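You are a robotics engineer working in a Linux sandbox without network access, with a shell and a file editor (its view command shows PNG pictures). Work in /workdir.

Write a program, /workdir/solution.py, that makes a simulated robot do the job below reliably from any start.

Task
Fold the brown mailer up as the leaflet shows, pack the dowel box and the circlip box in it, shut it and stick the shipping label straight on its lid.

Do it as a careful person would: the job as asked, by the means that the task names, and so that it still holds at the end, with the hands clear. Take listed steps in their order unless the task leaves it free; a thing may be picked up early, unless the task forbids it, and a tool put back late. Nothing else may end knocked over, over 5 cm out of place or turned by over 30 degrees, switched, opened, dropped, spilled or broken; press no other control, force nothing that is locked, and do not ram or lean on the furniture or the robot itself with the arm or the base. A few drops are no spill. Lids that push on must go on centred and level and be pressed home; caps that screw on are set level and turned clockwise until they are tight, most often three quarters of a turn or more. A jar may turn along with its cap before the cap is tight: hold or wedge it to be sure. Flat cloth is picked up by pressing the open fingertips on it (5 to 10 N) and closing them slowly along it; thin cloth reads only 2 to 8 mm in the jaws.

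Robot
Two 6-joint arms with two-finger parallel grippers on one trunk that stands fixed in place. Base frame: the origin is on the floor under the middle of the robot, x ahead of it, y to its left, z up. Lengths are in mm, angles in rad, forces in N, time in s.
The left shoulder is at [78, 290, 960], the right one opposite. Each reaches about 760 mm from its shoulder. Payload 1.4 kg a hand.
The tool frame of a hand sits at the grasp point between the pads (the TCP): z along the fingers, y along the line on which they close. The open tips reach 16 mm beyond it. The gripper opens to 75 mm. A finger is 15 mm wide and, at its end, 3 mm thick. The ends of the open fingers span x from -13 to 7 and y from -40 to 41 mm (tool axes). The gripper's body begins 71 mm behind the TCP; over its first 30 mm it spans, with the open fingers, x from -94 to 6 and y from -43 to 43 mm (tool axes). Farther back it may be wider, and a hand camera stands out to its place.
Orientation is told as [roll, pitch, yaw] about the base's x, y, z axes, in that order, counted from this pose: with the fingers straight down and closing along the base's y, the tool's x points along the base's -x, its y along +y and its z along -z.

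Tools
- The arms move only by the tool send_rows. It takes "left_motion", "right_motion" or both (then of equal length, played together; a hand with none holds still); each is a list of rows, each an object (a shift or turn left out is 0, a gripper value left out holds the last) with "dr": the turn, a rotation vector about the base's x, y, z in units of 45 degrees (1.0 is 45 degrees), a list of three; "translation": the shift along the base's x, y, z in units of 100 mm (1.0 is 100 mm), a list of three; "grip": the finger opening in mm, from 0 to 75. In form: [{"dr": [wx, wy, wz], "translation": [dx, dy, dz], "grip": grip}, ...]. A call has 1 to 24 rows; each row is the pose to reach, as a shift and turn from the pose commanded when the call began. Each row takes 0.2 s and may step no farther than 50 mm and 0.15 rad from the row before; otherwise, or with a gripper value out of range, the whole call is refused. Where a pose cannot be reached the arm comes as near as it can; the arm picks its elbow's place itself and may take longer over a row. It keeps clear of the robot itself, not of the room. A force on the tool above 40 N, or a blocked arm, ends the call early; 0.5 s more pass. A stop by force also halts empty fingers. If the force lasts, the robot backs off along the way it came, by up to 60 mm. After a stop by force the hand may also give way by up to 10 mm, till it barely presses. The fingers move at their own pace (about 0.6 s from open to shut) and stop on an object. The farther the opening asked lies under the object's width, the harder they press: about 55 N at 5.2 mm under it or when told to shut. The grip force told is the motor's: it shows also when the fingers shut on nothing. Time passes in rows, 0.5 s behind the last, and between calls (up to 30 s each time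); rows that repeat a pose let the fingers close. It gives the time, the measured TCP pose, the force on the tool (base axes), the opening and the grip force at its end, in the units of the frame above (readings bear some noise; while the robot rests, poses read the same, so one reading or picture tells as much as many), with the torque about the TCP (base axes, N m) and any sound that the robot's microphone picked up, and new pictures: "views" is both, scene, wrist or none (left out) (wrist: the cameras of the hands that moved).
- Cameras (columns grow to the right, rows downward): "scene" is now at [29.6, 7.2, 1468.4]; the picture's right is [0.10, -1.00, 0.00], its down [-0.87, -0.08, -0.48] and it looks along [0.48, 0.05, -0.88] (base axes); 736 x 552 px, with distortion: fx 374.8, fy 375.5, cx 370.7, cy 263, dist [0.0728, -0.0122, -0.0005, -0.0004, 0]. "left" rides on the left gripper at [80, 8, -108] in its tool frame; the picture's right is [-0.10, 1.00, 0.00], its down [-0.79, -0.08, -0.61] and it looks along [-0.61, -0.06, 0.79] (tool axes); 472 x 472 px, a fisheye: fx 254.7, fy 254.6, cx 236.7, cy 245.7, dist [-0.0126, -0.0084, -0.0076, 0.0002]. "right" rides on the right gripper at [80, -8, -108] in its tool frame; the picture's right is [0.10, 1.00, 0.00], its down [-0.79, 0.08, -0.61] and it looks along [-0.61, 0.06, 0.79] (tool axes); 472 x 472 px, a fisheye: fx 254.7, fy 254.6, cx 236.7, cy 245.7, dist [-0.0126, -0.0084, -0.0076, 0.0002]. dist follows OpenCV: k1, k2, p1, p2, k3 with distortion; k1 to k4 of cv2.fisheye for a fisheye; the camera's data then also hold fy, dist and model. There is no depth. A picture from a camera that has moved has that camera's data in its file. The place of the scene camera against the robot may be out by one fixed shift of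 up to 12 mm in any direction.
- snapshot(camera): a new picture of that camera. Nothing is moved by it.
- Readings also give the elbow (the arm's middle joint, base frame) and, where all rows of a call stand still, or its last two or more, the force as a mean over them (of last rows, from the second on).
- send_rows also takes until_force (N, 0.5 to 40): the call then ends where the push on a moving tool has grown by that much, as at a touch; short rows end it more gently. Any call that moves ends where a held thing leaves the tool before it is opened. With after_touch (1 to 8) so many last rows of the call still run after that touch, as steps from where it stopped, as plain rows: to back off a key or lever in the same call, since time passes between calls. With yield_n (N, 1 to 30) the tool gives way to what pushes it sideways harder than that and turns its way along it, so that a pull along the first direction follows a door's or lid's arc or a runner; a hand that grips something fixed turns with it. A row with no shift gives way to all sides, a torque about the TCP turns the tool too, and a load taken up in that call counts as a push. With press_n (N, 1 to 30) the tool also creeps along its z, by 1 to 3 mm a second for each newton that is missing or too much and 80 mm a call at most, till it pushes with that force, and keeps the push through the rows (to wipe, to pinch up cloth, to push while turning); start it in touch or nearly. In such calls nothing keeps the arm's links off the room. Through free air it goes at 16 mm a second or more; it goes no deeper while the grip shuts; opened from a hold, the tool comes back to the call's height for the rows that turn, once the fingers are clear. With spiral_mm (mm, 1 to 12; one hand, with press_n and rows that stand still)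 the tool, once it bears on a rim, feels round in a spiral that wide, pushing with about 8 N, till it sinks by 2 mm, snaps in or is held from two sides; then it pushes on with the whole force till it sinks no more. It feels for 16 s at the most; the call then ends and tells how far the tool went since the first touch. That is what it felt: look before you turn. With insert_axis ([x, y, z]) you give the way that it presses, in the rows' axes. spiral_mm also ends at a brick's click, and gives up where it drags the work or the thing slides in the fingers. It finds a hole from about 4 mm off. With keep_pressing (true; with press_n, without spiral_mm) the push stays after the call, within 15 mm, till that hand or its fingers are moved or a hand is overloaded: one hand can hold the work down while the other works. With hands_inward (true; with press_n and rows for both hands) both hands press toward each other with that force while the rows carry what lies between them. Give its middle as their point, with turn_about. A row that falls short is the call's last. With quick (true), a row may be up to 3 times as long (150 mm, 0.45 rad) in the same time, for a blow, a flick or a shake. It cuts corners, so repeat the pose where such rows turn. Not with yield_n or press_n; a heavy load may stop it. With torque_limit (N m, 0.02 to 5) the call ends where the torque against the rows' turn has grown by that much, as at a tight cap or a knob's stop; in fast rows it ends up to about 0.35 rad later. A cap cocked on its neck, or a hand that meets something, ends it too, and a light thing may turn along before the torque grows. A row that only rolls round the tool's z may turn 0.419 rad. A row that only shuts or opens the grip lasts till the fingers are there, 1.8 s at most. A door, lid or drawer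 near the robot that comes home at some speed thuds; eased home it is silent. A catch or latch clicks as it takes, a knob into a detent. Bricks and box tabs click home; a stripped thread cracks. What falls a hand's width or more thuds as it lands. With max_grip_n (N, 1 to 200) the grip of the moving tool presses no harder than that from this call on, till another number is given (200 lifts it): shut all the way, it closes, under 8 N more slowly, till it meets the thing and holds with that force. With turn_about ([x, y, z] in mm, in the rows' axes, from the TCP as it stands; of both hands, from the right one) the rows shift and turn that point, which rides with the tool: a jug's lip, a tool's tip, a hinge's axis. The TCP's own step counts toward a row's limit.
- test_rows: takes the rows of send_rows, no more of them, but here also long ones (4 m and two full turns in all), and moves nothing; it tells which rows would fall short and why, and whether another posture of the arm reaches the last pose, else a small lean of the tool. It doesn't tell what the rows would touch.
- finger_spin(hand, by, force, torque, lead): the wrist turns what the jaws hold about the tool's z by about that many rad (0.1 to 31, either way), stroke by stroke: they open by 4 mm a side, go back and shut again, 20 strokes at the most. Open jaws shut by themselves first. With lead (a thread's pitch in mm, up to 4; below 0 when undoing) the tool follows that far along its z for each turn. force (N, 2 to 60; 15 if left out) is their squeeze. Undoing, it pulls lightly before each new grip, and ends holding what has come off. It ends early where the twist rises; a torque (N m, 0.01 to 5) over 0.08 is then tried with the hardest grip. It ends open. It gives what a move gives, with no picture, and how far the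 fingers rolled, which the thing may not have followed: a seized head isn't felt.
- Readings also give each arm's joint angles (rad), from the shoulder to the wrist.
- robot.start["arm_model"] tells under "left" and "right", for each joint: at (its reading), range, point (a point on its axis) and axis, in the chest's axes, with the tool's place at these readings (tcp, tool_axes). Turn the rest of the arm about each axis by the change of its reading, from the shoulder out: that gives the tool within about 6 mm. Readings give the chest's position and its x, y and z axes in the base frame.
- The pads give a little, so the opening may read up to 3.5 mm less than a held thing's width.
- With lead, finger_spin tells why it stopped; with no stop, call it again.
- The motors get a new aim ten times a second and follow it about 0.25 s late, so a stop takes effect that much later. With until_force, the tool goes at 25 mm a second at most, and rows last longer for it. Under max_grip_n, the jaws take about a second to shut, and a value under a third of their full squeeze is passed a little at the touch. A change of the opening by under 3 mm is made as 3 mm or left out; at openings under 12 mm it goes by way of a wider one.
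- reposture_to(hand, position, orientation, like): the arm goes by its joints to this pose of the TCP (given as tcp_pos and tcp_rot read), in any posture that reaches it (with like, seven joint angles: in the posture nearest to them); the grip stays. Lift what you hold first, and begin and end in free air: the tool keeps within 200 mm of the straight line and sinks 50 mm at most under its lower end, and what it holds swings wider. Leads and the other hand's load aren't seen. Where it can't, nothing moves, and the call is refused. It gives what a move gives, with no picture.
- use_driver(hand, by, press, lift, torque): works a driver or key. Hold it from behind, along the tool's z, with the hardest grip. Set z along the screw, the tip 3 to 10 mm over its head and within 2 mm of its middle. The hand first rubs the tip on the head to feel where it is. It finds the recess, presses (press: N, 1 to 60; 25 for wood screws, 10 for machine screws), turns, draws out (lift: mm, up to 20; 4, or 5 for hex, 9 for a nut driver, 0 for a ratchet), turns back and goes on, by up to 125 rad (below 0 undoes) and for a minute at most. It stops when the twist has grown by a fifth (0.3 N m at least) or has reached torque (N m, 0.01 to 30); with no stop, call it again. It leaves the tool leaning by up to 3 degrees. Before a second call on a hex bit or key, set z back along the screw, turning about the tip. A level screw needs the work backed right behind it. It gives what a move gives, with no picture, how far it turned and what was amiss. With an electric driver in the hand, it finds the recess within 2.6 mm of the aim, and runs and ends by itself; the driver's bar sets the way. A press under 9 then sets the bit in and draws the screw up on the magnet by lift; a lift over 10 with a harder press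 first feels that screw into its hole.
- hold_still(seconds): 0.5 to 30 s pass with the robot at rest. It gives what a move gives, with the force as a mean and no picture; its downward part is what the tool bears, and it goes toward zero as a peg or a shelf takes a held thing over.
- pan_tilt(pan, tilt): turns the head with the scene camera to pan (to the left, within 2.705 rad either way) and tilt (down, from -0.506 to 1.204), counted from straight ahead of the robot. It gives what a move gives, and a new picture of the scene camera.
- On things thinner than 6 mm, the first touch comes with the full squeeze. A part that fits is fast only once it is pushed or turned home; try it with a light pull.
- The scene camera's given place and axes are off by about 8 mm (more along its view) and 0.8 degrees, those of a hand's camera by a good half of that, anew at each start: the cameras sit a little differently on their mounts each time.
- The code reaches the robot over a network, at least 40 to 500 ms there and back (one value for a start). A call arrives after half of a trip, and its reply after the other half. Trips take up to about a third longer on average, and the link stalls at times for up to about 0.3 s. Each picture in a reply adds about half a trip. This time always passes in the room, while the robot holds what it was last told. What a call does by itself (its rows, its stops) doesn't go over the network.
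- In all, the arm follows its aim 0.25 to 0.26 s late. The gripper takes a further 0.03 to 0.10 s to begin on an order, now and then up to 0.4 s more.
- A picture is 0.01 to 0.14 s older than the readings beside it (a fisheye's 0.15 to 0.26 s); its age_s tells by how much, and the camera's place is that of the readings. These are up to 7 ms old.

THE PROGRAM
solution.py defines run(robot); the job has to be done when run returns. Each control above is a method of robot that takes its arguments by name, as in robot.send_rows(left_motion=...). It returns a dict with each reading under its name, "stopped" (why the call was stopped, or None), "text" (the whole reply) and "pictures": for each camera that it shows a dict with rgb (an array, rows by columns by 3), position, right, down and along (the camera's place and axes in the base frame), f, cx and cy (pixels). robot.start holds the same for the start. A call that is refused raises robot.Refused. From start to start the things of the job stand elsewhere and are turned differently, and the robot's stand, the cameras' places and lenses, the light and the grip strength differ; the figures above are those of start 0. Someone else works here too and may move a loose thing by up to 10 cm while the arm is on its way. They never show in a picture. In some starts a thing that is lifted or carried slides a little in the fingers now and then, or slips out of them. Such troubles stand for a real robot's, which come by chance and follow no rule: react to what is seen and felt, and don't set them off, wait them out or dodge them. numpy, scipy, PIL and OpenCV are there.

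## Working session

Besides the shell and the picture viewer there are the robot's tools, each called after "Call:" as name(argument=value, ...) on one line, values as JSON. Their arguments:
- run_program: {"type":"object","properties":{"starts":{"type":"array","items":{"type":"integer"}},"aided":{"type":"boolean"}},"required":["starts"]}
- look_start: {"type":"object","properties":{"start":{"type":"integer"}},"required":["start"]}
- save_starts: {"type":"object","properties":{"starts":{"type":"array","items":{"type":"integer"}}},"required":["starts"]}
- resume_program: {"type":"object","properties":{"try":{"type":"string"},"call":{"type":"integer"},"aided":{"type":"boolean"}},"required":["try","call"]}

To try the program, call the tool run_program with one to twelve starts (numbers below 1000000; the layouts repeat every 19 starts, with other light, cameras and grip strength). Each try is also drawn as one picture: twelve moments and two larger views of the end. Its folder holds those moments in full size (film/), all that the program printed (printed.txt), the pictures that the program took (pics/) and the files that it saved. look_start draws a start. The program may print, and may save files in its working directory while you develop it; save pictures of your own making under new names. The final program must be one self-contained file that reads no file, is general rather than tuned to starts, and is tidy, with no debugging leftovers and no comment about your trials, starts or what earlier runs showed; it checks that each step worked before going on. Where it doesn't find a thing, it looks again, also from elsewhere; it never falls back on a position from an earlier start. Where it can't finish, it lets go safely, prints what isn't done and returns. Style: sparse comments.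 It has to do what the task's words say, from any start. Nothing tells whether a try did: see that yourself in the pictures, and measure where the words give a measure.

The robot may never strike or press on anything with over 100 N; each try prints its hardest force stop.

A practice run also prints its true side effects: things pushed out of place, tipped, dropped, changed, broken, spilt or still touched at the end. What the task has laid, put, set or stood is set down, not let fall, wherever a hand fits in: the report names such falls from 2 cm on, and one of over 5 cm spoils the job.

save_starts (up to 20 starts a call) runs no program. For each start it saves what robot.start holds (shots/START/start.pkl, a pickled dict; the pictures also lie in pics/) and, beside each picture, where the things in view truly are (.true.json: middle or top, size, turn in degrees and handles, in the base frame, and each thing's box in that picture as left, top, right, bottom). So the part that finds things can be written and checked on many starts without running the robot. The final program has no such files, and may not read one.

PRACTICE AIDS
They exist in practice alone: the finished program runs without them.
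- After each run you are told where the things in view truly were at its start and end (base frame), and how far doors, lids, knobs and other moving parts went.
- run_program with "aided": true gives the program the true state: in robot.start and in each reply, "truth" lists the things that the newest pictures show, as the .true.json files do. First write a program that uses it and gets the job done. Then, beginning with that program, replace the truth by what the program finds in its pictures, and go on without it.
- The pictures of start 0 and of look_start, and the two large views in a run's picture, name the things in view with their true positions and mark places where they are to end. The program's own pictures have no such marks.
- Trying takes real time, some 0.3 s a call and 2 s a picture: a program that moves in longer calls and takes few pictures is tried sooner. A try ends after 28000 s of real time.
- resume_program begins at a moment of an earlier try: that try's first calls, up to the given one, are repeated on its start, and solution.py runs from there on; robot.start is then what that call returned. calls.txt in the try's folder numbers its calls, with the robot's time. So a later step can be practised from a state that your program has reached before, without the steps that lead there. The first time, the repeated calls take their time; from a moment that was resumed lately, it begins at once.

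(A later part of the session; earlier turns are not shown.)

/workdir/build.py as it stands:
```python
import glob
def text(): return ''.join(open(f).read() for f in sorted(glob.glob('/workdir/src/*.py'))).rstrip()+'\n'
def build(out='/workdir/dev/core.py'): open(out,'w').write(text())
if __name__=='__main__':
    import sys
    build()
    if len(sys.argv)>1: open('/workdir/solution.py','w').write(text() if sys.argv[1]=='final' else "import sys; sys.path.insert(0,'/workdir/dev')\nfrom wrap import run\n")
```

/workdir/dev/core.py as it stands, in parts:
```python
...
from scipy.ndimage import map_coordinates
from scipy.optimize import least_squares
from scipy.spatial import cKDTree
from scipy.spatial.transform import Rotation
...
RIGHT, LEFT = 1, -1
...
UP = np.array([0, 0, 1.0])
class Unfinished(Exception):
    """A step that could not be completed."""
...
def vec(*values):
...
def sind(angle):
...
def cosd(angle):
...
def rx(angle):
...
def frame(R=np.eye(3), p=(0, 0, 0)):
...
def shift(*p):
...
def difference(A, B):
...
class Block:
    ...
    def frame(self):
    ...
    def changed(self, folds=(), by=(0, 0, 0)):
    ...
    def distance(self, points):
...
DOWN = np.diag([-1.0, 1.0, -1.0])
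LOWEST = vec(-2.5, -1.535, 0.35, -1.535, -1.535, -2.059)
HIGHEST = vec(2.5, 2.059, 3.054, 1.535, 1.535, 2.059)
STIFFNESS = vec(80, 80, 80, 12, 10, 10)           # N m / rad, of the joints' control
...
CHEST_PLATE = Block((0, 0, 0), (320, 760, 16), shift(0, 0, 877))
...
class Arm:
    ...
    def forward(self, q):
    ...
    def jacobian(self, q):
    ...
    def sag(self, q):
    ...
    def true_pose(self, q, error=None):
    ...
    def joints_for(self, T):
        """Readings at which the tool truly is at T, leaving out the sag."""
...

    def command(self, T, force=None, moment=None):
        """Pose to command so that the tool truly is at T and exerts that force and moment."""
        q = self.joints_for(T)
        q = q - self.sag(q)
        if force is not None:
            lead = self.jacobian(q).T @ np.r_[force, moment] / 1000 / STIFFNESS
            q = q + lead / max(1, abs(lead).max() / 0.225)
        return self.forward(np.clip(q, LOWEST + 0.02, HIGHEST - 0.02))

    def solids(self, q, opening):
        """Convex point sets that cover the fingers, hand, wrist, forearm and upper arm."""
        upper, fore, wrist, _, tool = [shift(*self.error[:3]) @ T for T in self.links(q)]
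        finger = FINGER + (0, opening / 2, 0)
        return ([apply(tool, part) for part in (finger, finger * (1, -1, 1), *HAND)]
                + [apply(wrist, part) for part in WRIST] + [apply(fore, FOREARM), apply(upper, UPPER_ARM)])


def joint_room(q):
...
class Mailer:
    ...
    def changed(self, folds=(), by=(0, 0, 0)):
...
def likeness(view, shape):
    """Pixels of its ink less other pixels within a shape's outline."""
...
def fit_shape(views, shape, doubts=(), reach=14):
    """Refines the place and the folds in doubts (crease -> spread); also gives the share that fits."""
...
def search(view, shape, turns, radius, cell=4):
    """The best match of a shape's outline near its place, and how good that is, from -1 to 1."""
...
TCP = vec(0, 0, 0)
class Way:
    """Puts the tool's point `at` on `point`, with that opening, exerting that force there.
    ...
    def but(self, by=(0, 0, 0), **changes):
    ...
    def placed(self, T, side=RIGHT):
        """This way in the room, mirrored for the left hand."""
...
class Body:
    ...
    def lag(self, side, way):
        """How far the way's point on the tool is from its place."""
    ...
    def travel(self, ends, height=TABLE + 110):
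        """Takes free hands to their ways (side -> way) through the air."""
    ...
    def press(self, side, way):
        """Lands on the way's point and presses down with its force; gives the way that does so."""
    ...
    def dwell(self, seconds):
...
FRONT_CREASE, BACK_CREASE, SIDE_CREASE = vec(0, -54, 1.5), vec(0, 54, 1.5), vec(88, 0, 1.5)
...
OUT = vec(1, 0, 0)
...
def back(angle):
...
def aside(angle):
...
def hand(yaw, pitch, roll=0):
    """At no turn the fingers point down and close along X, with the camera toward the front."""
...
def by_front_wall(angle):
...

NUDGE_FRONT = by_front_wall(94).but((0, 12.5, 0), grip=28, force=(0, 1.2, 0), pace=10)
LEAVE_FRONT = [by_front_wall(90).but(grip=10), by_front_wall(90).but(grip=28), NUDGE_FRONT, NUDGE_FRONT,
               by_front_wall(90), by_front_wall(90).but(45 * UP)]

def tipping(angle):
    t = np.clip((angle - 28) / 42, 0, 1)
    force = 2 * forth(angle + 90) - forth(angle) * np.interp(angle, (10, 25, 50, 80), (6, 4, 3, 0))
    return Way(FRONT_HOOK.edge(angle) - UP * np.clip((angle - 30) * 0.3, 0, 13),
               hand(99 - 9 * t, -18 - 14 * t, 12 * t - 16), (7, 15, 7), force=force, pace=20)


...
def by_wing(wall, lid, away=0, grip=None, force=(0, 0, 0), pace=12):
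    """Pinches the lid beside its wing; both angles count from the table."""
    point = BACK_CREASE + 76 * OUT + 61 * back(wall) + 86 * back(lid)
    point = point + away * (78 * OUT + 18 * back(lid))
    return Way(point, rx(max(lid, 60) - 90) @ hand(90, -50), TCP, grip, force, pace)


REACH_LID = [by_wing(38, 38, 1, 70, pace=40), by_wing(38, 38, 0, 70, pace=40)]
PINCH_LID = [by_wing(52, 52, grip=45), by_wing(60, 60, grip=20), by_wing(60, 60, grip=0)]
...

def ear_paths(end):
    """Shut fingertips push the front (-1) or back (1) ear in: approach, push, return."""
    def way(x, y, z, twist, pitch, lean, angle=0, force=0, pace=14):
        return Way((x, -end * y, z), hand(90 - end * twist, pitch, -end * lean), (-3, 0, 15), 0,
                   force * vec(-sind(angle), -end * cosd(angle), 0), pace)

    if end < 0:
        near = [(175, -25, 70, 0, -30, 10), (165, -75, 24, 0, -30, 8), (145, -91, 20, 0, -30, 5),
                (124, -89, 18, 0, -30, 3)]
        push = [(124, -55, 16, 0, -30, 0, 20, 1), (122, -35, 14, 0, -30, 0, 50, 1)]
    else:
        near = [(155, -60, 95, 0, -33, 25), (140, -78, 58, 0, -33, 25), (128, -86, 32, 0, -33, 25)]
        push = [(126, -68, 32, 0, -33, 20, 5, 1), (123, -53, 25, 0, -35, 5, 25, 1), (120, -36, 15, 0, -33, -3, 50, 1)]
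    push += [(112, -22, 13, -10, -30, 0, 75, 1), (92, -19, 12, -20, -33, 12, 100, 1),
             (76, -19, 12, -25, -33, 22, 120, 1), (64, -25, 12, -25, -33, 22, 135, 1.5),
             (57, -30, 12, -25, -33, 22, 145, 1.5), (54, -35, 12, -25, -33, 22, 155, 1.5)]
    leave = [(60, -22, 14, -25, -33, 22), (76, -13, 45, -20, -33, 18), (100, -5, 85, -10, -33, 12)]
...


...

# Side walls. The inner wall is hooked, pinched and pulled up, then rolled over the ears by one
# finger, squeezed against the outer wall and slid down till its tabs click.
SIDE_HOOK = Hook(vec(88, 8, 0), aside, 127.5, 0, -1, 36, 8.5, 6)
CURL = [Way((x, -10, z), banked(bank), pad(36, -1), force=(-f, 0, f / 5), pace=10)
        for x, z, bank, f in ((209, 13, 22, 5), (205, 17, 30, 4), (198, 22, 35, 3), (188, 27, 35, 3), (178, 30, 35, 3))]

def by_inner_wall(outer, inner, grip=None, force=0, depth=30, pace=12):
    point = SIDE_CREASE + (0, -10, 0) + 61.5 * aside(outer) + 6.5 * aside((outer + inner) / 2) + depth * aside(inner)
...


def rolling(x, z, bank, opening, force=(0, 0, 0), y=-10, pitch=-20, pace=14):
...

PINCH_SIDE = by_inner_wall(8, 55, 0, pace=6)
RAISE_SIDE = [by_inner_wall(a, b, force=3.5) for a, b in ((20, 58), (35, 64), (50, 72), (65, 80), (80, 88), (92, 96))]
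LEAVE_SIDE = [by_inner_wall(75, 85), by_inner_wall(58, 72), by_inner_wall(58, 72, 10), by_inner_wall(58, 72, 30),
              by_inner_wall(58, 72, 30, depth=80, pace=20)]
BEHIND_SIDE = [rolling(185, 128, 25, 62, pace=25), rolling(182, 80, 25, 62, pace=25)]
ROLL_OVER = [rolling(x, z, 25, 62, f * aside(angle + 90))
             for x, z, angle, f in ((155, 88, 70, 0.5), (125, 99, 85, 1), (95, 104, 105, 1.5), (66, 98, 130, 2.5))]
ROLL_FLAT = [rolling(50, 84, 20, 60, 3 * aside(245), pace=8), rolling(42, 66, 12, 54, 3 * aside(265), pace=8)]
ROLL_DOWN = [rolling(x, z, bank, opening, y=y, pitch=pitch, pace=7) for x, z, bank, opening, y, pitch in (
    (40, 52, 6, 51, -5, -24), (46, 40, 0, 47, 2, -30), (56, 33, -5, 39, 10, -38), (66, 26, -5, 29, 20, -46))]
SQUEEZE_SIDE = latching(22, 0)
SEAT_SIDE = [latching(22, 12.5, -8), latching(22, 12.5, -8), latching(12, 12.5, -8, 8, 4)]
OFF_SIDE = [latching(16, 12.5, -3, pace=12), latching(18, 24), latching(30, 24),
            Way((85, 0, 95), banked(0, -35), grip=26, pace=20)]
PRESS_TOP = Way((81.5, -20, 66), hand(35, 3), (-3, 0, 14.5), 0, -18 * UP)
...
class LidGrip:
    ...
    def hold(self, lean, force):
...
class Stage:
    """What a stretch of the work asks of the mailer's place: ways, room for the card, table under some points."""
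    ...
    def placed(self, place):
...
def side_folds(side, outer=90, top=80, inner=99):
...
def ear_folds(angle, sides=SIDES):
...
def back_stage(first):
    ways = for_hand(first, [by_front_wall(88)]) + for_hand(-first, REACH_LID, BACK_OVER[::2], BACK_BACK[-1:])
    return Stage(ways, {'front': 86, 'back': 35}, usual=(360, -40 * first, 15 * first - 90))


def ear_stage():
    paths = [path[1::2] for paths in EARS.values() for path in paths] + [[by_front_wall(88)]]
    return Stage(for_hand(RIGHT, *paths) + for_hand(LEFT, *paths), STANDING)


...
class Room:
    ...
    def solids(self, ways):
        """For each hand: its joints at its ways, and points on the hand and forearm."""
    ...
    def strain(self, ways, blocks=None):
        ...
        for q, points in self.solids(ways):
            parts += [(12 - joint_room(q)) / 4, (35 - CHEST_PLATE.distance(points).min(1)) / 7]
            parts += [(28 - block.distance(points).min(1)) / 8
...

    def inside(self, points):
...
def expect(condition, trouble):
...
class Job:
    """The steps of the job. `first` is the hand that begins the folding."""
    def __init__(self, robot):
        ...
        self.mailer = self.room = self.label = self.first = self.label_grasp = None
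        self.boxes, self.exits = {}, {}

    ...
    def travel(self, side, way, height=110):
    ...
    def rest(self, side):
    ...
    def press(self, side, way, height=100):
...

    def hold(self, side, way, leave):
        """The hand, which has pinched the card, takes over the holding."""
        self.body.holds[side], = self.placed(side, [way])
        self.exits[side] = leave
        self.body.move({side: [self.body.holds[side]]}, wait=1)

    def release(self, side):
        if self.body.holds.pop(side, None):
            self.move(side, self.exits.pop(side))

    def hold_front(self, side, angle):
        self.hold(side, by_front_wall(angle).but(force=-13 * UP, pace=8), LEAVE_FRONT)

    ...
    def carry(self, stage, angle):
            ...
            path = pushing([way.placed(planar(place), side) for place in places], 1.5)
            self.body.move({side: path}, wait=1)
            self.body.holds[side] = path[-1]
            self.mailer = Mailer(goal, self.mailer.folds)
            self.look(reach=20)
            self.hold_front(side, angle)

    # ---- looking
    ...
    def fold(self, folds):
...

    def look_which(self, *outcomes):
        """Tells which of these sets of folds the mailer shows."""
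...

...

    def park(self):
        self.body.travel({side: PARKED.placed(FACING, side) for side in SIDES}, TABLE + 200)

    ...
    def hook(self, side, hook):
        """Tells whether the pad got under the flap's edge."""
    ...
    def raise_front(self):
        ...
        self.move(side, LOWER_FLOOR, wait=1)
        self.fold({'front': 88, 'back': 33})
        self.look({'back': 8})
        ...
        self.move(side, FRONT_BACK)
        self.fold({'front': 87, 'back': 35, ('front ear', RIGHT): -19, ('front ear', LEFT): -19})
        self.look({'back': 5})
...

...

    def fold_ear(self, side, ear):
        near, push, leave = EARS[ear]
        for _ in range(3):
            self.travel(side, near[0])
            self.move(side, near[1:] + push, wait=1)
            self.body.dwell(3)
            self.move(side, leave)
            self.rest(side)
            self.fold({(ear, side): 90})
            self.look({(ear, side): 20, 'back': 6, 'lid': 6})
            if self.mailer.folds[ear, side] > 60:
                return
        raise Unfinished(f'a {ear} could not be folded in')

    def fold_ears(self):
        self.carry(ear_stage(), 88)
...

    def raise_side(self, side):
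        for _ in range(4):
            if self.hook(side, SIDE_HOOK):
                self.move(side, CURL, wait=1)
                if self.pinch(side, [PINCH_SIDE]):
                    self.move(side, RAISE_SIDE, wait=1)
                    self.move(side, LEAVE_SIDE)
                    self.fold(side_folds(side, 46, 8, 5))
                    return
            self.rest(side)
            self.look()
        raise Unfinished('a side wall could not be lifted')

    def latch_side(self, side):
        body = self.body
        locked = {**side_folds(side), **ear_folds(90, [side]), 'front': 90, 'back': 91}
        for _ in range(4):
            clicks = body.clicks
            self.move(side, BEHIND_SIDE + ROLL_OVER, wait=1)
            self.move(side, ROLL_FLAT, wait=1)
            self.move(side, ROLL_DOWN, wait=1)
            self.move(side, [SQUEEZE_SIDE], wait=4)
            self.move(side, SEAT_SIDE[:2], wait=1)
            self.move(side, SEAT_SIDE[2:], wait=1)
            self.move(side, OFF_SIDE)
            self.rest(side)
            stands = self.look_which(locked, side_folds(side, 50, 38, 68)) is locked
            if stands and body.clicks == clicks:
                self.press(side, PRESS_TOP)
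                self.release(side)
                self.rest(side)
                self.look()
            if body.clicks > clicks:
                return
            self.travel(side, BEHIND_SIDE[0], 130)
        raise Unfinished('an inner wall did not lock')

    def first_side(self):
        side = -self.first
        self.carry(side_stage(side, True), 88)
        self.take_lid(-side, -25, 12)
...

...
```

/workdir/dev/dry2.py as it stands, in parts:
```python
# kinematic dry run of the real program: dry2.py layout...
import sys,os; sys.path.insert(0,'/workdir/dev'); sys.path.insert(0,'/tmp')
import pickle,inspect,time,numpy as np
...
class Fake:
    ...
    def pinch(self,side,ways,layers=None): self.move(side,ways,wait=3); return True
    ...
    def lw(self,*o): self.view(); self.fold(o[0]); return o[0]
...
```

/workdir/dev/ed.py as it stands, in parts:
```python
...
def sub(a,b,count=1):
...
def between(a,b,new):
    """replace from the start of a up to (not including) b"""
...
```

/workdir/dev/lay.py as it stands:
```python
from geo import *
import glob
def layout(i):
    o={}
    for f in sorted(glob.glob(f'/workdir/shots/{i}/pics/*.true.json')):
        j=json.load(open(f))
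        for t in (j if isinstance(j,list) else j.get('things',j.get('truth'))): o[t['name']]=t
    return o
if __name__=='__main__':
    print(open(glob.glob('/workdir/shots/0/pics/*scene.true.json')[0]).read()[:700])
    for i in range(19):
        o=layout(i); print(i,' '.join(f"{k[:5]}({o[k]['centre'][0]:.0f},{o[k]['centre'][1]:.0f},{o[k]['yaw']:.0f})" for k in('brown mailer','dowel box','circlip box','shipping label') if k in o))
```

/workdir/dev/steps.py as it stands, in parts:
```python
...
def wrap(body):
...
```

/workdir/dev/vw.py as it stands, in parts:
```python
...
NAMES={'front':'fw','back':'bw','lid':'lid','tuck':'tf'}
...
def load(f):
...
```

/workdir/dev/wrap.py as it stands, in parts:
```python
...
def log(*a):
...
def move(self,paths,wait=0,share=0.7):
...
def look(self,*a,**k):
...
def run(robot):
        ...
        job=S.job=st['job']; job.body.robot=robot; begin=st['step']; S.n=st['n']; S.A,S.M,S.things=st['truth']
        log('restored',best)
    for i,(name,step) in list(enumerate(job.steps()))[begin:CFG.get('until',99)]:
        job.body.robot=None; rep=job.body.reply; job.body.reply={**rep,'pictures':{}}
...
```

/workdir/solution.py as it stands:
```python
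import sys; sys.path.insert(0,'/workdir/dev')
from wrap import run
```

```bash
cd /workdir; cat > /tmp/e.py <<'EOF'
import sys; sys.path.insert(0,'/workdir/dev')
from ed import *
sub("from scipy.optimize import least_squares\n","from scipy.optimize import least_squares, lsq_linear\n")
sub('''LOWEST = vec(-2.5, -1.535, 0.35, -1.535, -1.535, -2.059)
HIGHEST = vec(2.5, 2.059, 3.054, 1.535, 1.535, 2.059)''','''LOWEST = vec(-2.5, -1.515, 0.37, -1.515, -1.515, -2.039)
HIGHEST = vec(2.5, 2.039, 3.034, 1.515, 1.515, 2.039)''')
between('    def command(self, T, force=None','    def solids(self, q','''    def nearest(self, T):
        """Readings within the joints' ranges that bring the tool truly nearest to T."""
        wanted = self.joints_for(T)
        wanted = wanted - self.sag(wanted)
        q, weight = np.clip(wanted, LOWEST, HIGHEST), np.repeat([1, 120], 3)
        for _ in range(0 if (q == wanted).all() else 4):
            slopes = np.vstack([weight[:, None] * self.jacobian(q), 15 * np.eye(6)])
            misses = np.r_[weight * difference(self.true_pose(q), T), np.zeros(6)]
            q = q + lsq_linear(slopes, misses, (LOWEST - q, HIGHEST - q), 'bvls').x
        return q

    def command(self, T, force, moment):
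        """Pose to command so that the tool truly is at T and exerts that force and moment."""
        q = self.nearest(T)
        lead = self.jacobian(q).T @ np.r_[force, moment] / 1000 / STIFFNESS
        return self.forward(np.clip(q + lead / max(1, abs(lead).max() / 0.225), LOWEST, HIGHEST))

''')
sub("parts += [(12 - joint_room(q)) / 4, (35 - CHEST_PLATE.distance(points).min(1)) / 7]",
    """parts += [(11 - joint_room(q)) / 4, (50 - np.degrees(q[:, 2])) / 9,
                      (35 - CHEST_PLATE.distance(points).min(1)) / 7]""")
between('NUDGE_FRONT = ','def tipping','''def leave_front(angle):
    way = by_front_wall(angle)
    return [way, way.but(grip=12), way.but(grip=28), way.but(45 * UP)]


''')
sub("self.hold(side, by_front_wall(angle).but(force=-13 * UP, pace=8), LEAVE_FRONT)","self.hold(side, by_front_wall(angle).but(force=-13 * UP, pace=8), leave_front(angle))")
# ears
between('def ear_paths(end):','# Side walls. The inner','''def ear_paths(end, wall):
    """Shut fingertips push the front (-1) or back (1) ear in: approach, push, return."""
    leaning = shift(*BACK_CREASE) @ frame(rx(min(wall - 80, 0))) @ shift(*-BACK_CREASE)

    def way(x, y, z, twist, pitch, lean, angle=0, force=0, pace=14):
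        return Way((x, -end * y, z), hand(90 - end * twist, pitch, -end * lean), (-3, 0, 15), 0,
                   force * vec(-sind(angle), -end * cosd(angle), 0), pace)

    if end < 0:
        near = [(178, -40, 70, 0, -30, 10), (168, -88, 26, 0, -30, 6), (142, -104, 20, 0, -30, 0),
                (114, -100, 18, 0, -30, 0)]
        push = [(116, -78, 17, 0, -30, 0, -20, 0.5), (123, -55, 16, 0, -30, 0, 20, 1), (122, -35, 14, 0, -30, 0, 50, 1)]
    else:
        near = [(155, -60, 95, 0, -33, 25), (140, -78, 58, 0, -33, 25), (128, -86, 32, 0, -33, 25)]
        push = [(126, -68, 32, 0, -33, 20, 5, 1), (123, -53, 25, 0, -35, 5, 25, 1), (120, -36, 15, 0, -33, -3, 50, 1)]
    push += [(112, -22, 13, -10, -30, 0, 75, 1), (92, -19, 12, -20, -33, 12, 100, 1),
             (76, -19, 12, -25, -33, 22, 120, 1), (64, -25, 12, -25, -33, 22, 135, 1.5),
             (57, -30, 12, -25, -33, 22, 145, 1.5), (54, -35, 12, -25, -33, 22, 155, 1.5)]
    leave = [(60, -22, 14, -25, -33, 22), (76, -13, 45, -20, -33, 18), (100, -5, 85, -10, -33, 12)]
    return [[way(*w, pace=pace).placed(leaning) for w in path] for path, pace in ((near, 30), (push, 14), (leave, 25))]


EARS = {'back ear': 1, 'front ear': -1}

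''')
sub("paths = [path[1::2] for paths in EARS.values() for path in paths] + [[by_front_wall(88)]]","paths = [path[1::2] for end in EARS.values() for path in ear_paths(end, 80)] + [[by_front_wall(88)]]")
between('    def fold_ear(self','    def fold_ears(self','''    def fold_ear(self, side, ear):
        end = EARS[ear]
        for _ in range(3):
            near, push, leave = ear_paths(end, self.mailer.folds['back' if end > 0 else 'front'])
            self.travel(side, near[0])
            self.move(side, near[1:] + push, wait=1)
            self.body.dwell(3)
            self.move(side, leave)
            self.rest(side)
            self.look({'back': 8, 'lid': 6}, choices=[{(ear, side): angle} for angle in range(90, -50, -15)])
            if self.mailer.folds[ear, side] > 65:
                return
        raise Unfinished(f'a {ear} could not be folded in')

''')
between('    def look_which(self','    def park(self','''    def look(self, doubts=(), reach=10, choices=()):
        """Brings the mailer's place up to date, and the folds that are in doubt or may be any of the choices."""
        view = self.view()
        mailer = self.mailer.changed(choices[0] if choices else ())
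        mailer, share = fit_shape([view], mailer, doubts, reach)
        if choices:
            mailer = max((mailer.changed(folds) for folds in choices), key=lambda shape: likeness(view, shape))
            mailer, share = fit_shape([view], mailer, {**dict.fromkeys(choices[0], 6), **dict(doubts)}, 6)
        if share < 0.5:
            mailer, _ = search(view, mailer, range(-30, 31, 3), 130)
            mailer, share = fit_shape([view], mailer, doubts, reach)
        expect(share > 0.3, 'the mailer is not seen as it should be')
        self.mailer = mailer

''')
sub("self.fold({'front': 87, 'back': 35, ('front ear', RIGHT): -19, ('front ear', LEFT): -19})","self.fold({'front': 89, ('front ear', RIGHT): -42, ('front ear', LEFT): -42})")
sub("self.fold({'front': 88, 'back': 33})","self.fold({'front': 89, 'back': 42})")
sub("return Stage(ways, {'front': 86, 'back': 35}, usual","return Stage(ways, {'front': 89, 'back': 42}, usual")
sub("REACH_LID = [by_wing(38, 38, 1, 70, pace=40), by_wing(38, 38, 0, 70, pace=40)]","REACH_LID = [by_wing(42, 42, 1, 70, pace=40), by_wing(42, 42, 0, 70, pace=40)]")
sub("point = point + away * (78 * OUT + 18 * back(lid))","point = point + away * (86 * OUT + 5 * back(lid))")
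# holds
between('    def hold(self, side, way, leave)','    def release(self','''    def hold(self, side, way, leave):
        """The hand, which has pinched the card, takes over the holding."""
        self.pinches[side], self.exits[side] = way, leave
        self.renew_hold(side)

    def renew_hold(self, side):
        self.body.holds[side], = self.placed(side, [self.pinches[side]])
        self.body.move({side: [self.body.holds[side]]}, wait=1)

''')
sub("self.boxes, self.exits = {}, {}","self.boxes, self.pinches, self.exits = {}, {}, {}")
sub('''            self.body.move({side: path}, wait=1)
            self.body.holds[side] = path[-1]
''','''            self.body.move({side: path}, wait=1)
            self.body.holds[side] = path[-1].but(self.body.lag(side, path[-1]) * (-1, -1, 0))
            self.body.move({side: [self.body.holds[side]]}, wait=1)
''')
sub('''            self.look(reach=20)
            self.hold_front(side, angle)
''','''            self.look(reach=20)
            self.renew_hold(side)
''')
sub("depth=30, pace=12):","depth=22, pace=12):")
sub("PINCH_SIDE = by_inner_wall(8, 55, 0, pace=6)","PINCH_SIDE = by_inner_wall(8, 55, 0, depth=30, pace=6)")
sub("for a, b in ((20, 58), (35, 64), (50, 72), (65, 80), (80, 88), (92, 96))]","for a, b in ((25, 58), (37, 64), (50, 72), (65, 80), (80, 88), (92, 96))]")
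between('ROLL_OVER = [','ROLL_DOWN = [','''ROLL_OVER = [rolling(x, z, bank, opening, force * aside(angle), pace=pace) for x, z, bank, opening, angle, force, pace in (
    (155, 85, 35, 70, 160, 0.5, 14), (125, 93, 43, 75, 175, 1, 14), (95, 95, 46, 75, 195, 1.5, 14),
    (69, 92, 43, 75, 220, 2.5, 12), (52, 83, 32, 68, 245, 3, 8), (42, 66, 13, 55, 265, 3, 8))]
''')
between('    def raise_side(self','    def first_side(self','''    def raise_side(self, side):
        for _ in range(4):
            if self.hook(side, SIDE_HOOK):
                self.move(side, CURL, wait=1)
                if self.pinch(side, [PINCH_SIDE]):
                    self.move(side, RAISE_SIDE, wait=1)
                    self.move(side, LEAVE_SIDE + BEHIND_SIDE[:1])
                    self.fold(side_folds(side, 44, 8, 5))
                    self.look({'back': 5, 'lid': 5})
                    return
            self.rest(side)
            self.look()
        raise Unfinished('a side wall could not be lifted')

    def roll_side(self, side):
        """Tells whether the inner wall went down inside."""
        self.move(side, BEHIND_SIDE + ROLL_OVER, wait=1)
        for path in (ROLL_DOWN[:2], ROLL_DOWN[2:]):
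            self.move(side, path, wait=1)
            if self.body.lag(side, *self.placed(side, path[-1:]))[2] > 13:
                self.move(side, [ROLL_OVER[-1].but(35 * UP, force=TCP, pace=20)])
                return False
        return True

    def latch_side(self, side):
        body = self.body
        locked = {**side_folds(side), **ear_folds(90, [side])}
        sprung = [side_folds(side, 50, 38, inner) for inner in (15, 40, 68)]
        for _ in range(4):
            clicks = body.clicks
            self.renew_hold(-side)
            self.fold({'back': 91, 'lid': -27})
            if self.roll_side(side):
                self.move(side, [SQUEEZE_SIDE], wait=4)
                self.move(side, SEAT_SIDE[:2], wait=1)
                self.move(side, SEAT_SIDE[2:], wait=1)
                self.move(side, OFF_SIDE)
            self.rest(side)
            self.look({'back': 5, 'lid': 5}, choices=[locked, *sprung])
            if self.mailer.folds['outer', side] > 75 and body.clicks == clicks:
                self.press(side, PRESS_TOP)
                self.release(side)
                self.rest(side)
                self.look()
            if body.clicks > clicks:
                self.fold({**locked, 'front': 89, 'back': 91})
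                return
            self.travel(side, BEHIND_SIDE[0], 130)
        raise Unfinished('an inner wall did not lock')

''')
s=open('/workdir/dev/wrap.py').read()
s=s.replace("        log('restored',best)\n","        log('restored',best); globals().get('restored',lambda job:None)(job)\n")
open('/workdir/dev/wrap.py','w').write(s)
EOF
python /tmp/e.py; grep -n "ROLL_FLAT\|look_which\|LEAVE_FRONT\|\.command(" src/*.py dev/dry2.py /tmp/plan.py; cat dev/dry2.py
```

```text
src/f_motion.py:90:        goals = [{side: (self.arms[side].command(way.pose, way.force, way.moment), way.grip, way.pace)
dev/dry2.py:66:    Job.look_which=lw
# kinematic dry run of the real program: dry2.py layout...
import sys,os; sys.path.insert(0,'/workdir/dev'); sys.path.insert(0,'/tmp')
import pickle,inspect,time,numpy as np
import core
from core import *
from plan import room_of
from scipy.spatial import cKDTree
class Refused(Exception): pass
def where(): return '/'.join(f.function for f in inspect.stack(0)[::-1] if f.filename.endswith('core.py') and f.function not in('move','send','call','<lambda>','<listcomp>','<dictcomp>'))[-50:]
def dense(P):
    n=len(P); i=np.arange(n); return np.vstack([P]+[(P+P[(i+k)%n])/2 for k in (1,2,n//2,n//3)])
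class Fake:
    Refused=Refused
    def __init__(s,i):
        s.start=pickle.load(open(f'/workdir/shots/{i}/start.pkl','rb')); s.t=0; s.n=0; s.pics=0
        s.arms={a.name:a for a in (Arm(1),Arm(-1))}; s.cmd={h:a.read_pose(s.start) for h,a in s.arms.items()}; s.g={h:75 for h in s.arms}; s.job=None; s.seen=set()
    def reply(s):
        r=dict(stopped=None,text='click' if 'latch_side/press' in where() else '',time_s=s.t,pictures={})
        for h,a in s.arms.items():
            T=s.cmd[h]; q=a.solve(T); e=a.side
            r.update({h+'_tcp_pos':T[:3,3],h+'_tcp_rot':Rotation.from_matrix(T[:3,:3]@DOWN).as_euler('xyz'),h+'_force':np.zeros(3),h+'_finger_gap':s.g[h],h+'_joint angles':[e*q[0],q[1],0,q[2],q[3],np.pi/2-e*q[4],-e*q[5]]})
        return r
    def snapshot(s,camera): s.n+=1; s.pics+=1; return s.reply()
    def pan_tilt(s,**k): s.n+=1; s.pics+=1; s.t+=1; return s.reply()
    def reposture_to(s,**k): s.n+=1; return s.reply()
    def hold_still(s,seconds): s.n+=1; s.t+=seconds; return s.reply()
    def send_rows(s,left_motion=None,right_motion=None,**k):
        s.n+=1; C=dict(s.cmd); rows={h:m for h,m in(('left',left_motion),('right',right_motion)) if m}; N=len(next(iter(rows.values()))); s.t+=.2*N+.5; worst=99; card=99; low=999; plate=99; jr=99; leaf=feed=99
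        wh=where(); tree=None
        assert N<=24 and len({len(m) for m in rows.values()})==1
        for i in range(N):
            for h,m in rows.items():
                T=frame(rotation(np.array(m[i]['dr'])*np.pi/4)@C[h][:3,:3],C[h][:3,3]+np.array(m[i]['translation'])*100); P=s.cmd[h]
                d=difference(P,T); assert np.linalg.norm(d[:3])<=50 and np.linalg.norm(d[3:])<=.15,(where(),d)
                s.cmd[h]=T; s.g[h]=m[i].get('grip',s.g[h]); q=s.arms[h].solve(T)
                if joint_room(q)<jr: jr=joint_room(q); jw=(h,int(np.minimum(q-LOWEST,HIGHEST-q).argmin()))
            if (i%2==0 or i==N-1) and not s.job.body.holds.get(99):
                cl={}
                for h,a in s.arms.items():
                    hold=s.job.body.holds.get(a.side)
                    q=a.solve(hold.pose) if hold else a.true_joints(a.solve(s.cmd[h]))
                    cl[h]=np.vstack([dense(p) for p in a.solids(q,s.g[h])[:-1]])
                    if h in rows:
                        plate=min(plate,CHEST_PLATE.distance(cl[h]).min())
                        if s.job.room and wh.endswith('travel') and a.side not in s.job.body.holds and 'drag' not in wh and 'press' not in wh and 'hook' not in wh:
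                            if tree is None: tree=cKDTree(np.vstack([np.vstack([o.mean(0)+(o-o.mean(0))*t for t in np.linspace(.1,1,10)]) for o in s.job.mailer.outlines(1)]))
                            card=min(card,tree.query(cl[h])[0].min())
                        if s.job.room: leaf=min(leaf,s.job.room.leaflet.distance(cl[h]).min()); feed=min(feed,s.job.room.feeder.distance(cl[h]).min())
                worst=min(worst,cKDTree(cl['left']).query(cl['right'])[0].min())
        o=''
        if worst<20: o+=f' hands {worst:.0f}'
        if card<12: o+=f' card {card:.0f}'
        if plate<18: o+=f' plate {plate:.0f}'
        if jr<2: o+=f' joint {jw} {jr:.0f}'
        if leaf<15: o+=f' leaf {leaf:.0f}'
        if feed<15 and 'take_label' not in where(): o+=f' feeder {feed:.0f}'
        if o: print('  ',s.n,where(),o)
        return s.reply()
def go(i):
    f=Fake(i); job=f.job=Job(f); arms,table,lf,label,m,boxes=room_of(i)
    Job.view=lambda self,side=None: self.body.call('snapshot',camera='scene')
    Job.look=lambda self,*a,**k: self.view()
    def pinch(self,side,ways,layers=None): self.move(side,ways,wait=3); return True
    Job.pinch=pinch; Job.holds_box=lambda self,n: True
    def lw(self,*o): self.view(); self.fold(o[0]); return o[0]
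    Job.look_which=lw
    Body.lag=lambda *a: np.zeros(3)
    Sight.learn=lambda self,v,b:b; Sight.count=lambda *a:9
    core.find_blank=lambda v:m; core.find_label=lambda *a:label; core.find_table=lambda *a:table; core.find_leaflet=lambda v:lf
    def fb(self,name,view):
        b=self.boxes.get(name,boxes[name])
        if 'pick_box' in where(): 
            d=b.place[:2]-arms[1].base[:2]; b=b.changed(by=(*(d/np.linalg.norm(d)*490-d),0))
        return b
    Job.find_box=fb
    core.search=lambda v,s,*a:(s,1); core.fit_shape=lambda v,s,*a,**k:(s,1)
    t0=time.time(); o=''
    for k,(name,step) in enumerate(job.steps()):
        t=f.t; step(); o+=f' {k}:{f.t-t:.0f}'
    print(i,'first',job.first,'lab',job.label_grasp[:3],o,'| calls',f.n,'pics',f.pics,'t',round(f.t),'cpu',round(time.time()-t0))
if __name__=='__main__':
    for i in sys.argv[1:]: go(int(i))
```

```bash
cd /workdir; python - <<'EOF'
import re
s=open('dev/dry2.py').read()
s=s.replace("""    Job.look=lambda self,*a,**k: self.view()
""","""    def look(self,doubts=(),reach=10,choices=()): self.view(); self.fold(choices[0] if choices else {})
    Job.look=look
""").replace("""    def lw(self,*o): self.view(); self.fold(o[0]); return o[0]
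    Job.look_which=lw
""","")
open('dev/dry2.py','w').write(s)
EOF
python build.py dev; cat > /tmp/a.py <<'EOF'
import sys; sys.path.insert(0,'/workdir/dev')
from vw import *
import time
class J(Job):
    def __init__(s): pass
    def view(s): return s.v
for f in sorted(glob.glob('/workdir/runs/087_start*/v*s.pkl')):
    d=pickle.load(open(f,'rb'))
    if 'fold_ear' in d['where'] and 'fold_ear/' in d['where']+'/' and 'take' not in d['where'] and 'carry' not in d['where']:
        v,d=load(f); j=J(); j.v=v; j.mailer=m=d['mailer']
        key=[k for k in m.folds if isinstance(k,tuple) and 'ear' in k[0] and m.folds[k]==90]
        if not key: continue
        for k in m.folds:
            if isinstance(k,tuple) and 'front ear' in k[0] and m.folds[k]==-19: m.folds[k]=-42
        k=key[0]; t=time.time()
        j.look({'back':8,'lid':6},choices=[{k:a} for a in range(90,-50,-15)])
        L=[likeness(v,j.mailer.changed({k:a})) for a in range(90,-50,-15)]
        print(f[14:],NAMES[k],'%.0f (%.0f)'%(j.mailer.folds[k],d['A'][NAMES[k]]),np.round(np.array(L)-max(L)).astype(int),'%.1fs'%(time.time()-t))
EOF
python /tmp/a.py; python dev/dry2.py 0 16 2>&1 | cut -c1-150
```

```text
087_start0/v113s.pkl rbe 78 (78) [ -30    0  -73 -152 -231 -288 -318 -302 -249 -178] 0.9s
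087_start0/v119s.pkl rfe 90 (90) [   0    0    0    0    0    0    0  -53 -127 -162] 0.6s
087_start0/v132s.pkl rfe 90 (90) [   0    0    0    0    0    0    0  -44 -122 -157] 0.6s
087_start0/v138s.pkl rfe 90 (90) [   0    0    0    0    0    0    0  -47 -120 -158] 0.6s
087_start0/v144s.pkl rfe 90 (90) [   0    0    0    0    0    0    0  -48 -123 -158] 0.6s
087_start11/v106s.pkl rbe 73 (72) [ -37    0  -43  -90 -137 -176 -194 -189 -161 -122] 0.6s
087_start11/v112s.pkl rfe 90 (89) [   0    0    0    0    0    0    0  -36  -85 -104] 0.6s
087_start11/v125s.pkl rfe 90 (89) [   0    0    0    0    0    0    0  -24  -79 -102] 0.6s
087_start11/v131s.pkl rfe 90 (89) [   0    0    0    0    0    0    0  -24  -77 -103] 0.7s
087_start13/v128s.pkl rbe 77 (76) [ -29    0  -40  -84 -127 -159 -179 -171 -144 -102] 0.9s
087_start13/v134s.pkl rfe 90 (91) [  0   0   0   0   0   0   0 -28 -74 -94] 0.5s
087_start13/v147s.pkl rfe 90 (91) [  0   0   0   0   0   0   0 -11 -56 -87] 0.6s
087_start13/v153s.pkl rfe 90 (91) [  0   0   0   0   0   0   0 -11 -56 -86] 0.5s
087_start2/v095s.pkl lbe 80 (78) [ -27    0  -70 -137 -188 -234 -263 -244 -205 -145] 0.6s
087_start2/v101s.pkl lfe 90 (88) [   0    0    0    0    0    0    0  -40 -101 -133] 0.5s
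087_start2/v114s.pkl rbe 18 (16) [-204 -170 -131  -82  -29    0  -37  -93 -156 -189] 0.6s
087_start2/v120s.pkl rbe 88 (89) [   0  -50 -108 -167 -228 -273 -303 -297 -247 -176] 0.6s
087_start2/v126s.pkl rfe 90 (89) [   0    0    0    0    0    0    0  -43 -104 -128] 0.7s
087_start9/v100s.pkl lbe 77 (75) [ -33    0  -46  -96 -138 -175 -198 -185 -155 -113] 0.6s
087_start9/v106s.pkl lfe 90 (90) [   0    0    0    0    0    0    0  -32  -83 -105] 0.6s
087_start9/v119s.pkl rbe 86 (86) [   0  -16  -58 -106 -150 -193 -216 -214 -182 -127] 0.6s
087_start9/v125s.pkl rfe -42 (-42) [-78 -78 -78 -78 -78 -78 -78 -68 -33   0] 0.7s
   195 second_side/latch_side  hands 13
   196 second_side/latch_side  hands 19
   216 pack/pick_box/travel  leaf 8
   219 pack/pick_box  leaf 10
   239 pack/put_box  hands 14
   241 pack/put_box  hands 14
   280 take_label/travel  joint ('left', 3) 2
   284 stick_label/travel  hands 8
   285 stick_label  hands 4
   287 stick_label/press/press  hands 17
   288 stick_label/press/press  hands 4
   290 stick_label  plate 3
   291 stick_label/travel  hands 7
0 first -1 lab (20, 26, 38)  0:21 1:16 2:27 3:58 4:32 5:69 6:68 7:68 8:59 9:46 10:38 11:11 12:52 | calls 313 pics 58 t 564 cpu 16
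   58 raise_front/press/travel/travel  hands 18
   194 second_side/latch_side  hands 16
   231 pack/pick_box/travel  card 3
   283 take_label/travel  joint ('left', 3) 0
   291 stick_label/press/press  hands 14
   293 stick_label  plate 3
16 first 1 lab (10, 26, 30)  0:21 1:16 2:35 3:58 4:25 5:70 6:68 7:69 8:74 9:46 10:38 11:10 12:54 | calls 316 pics 59 t 583 cpu 16
```

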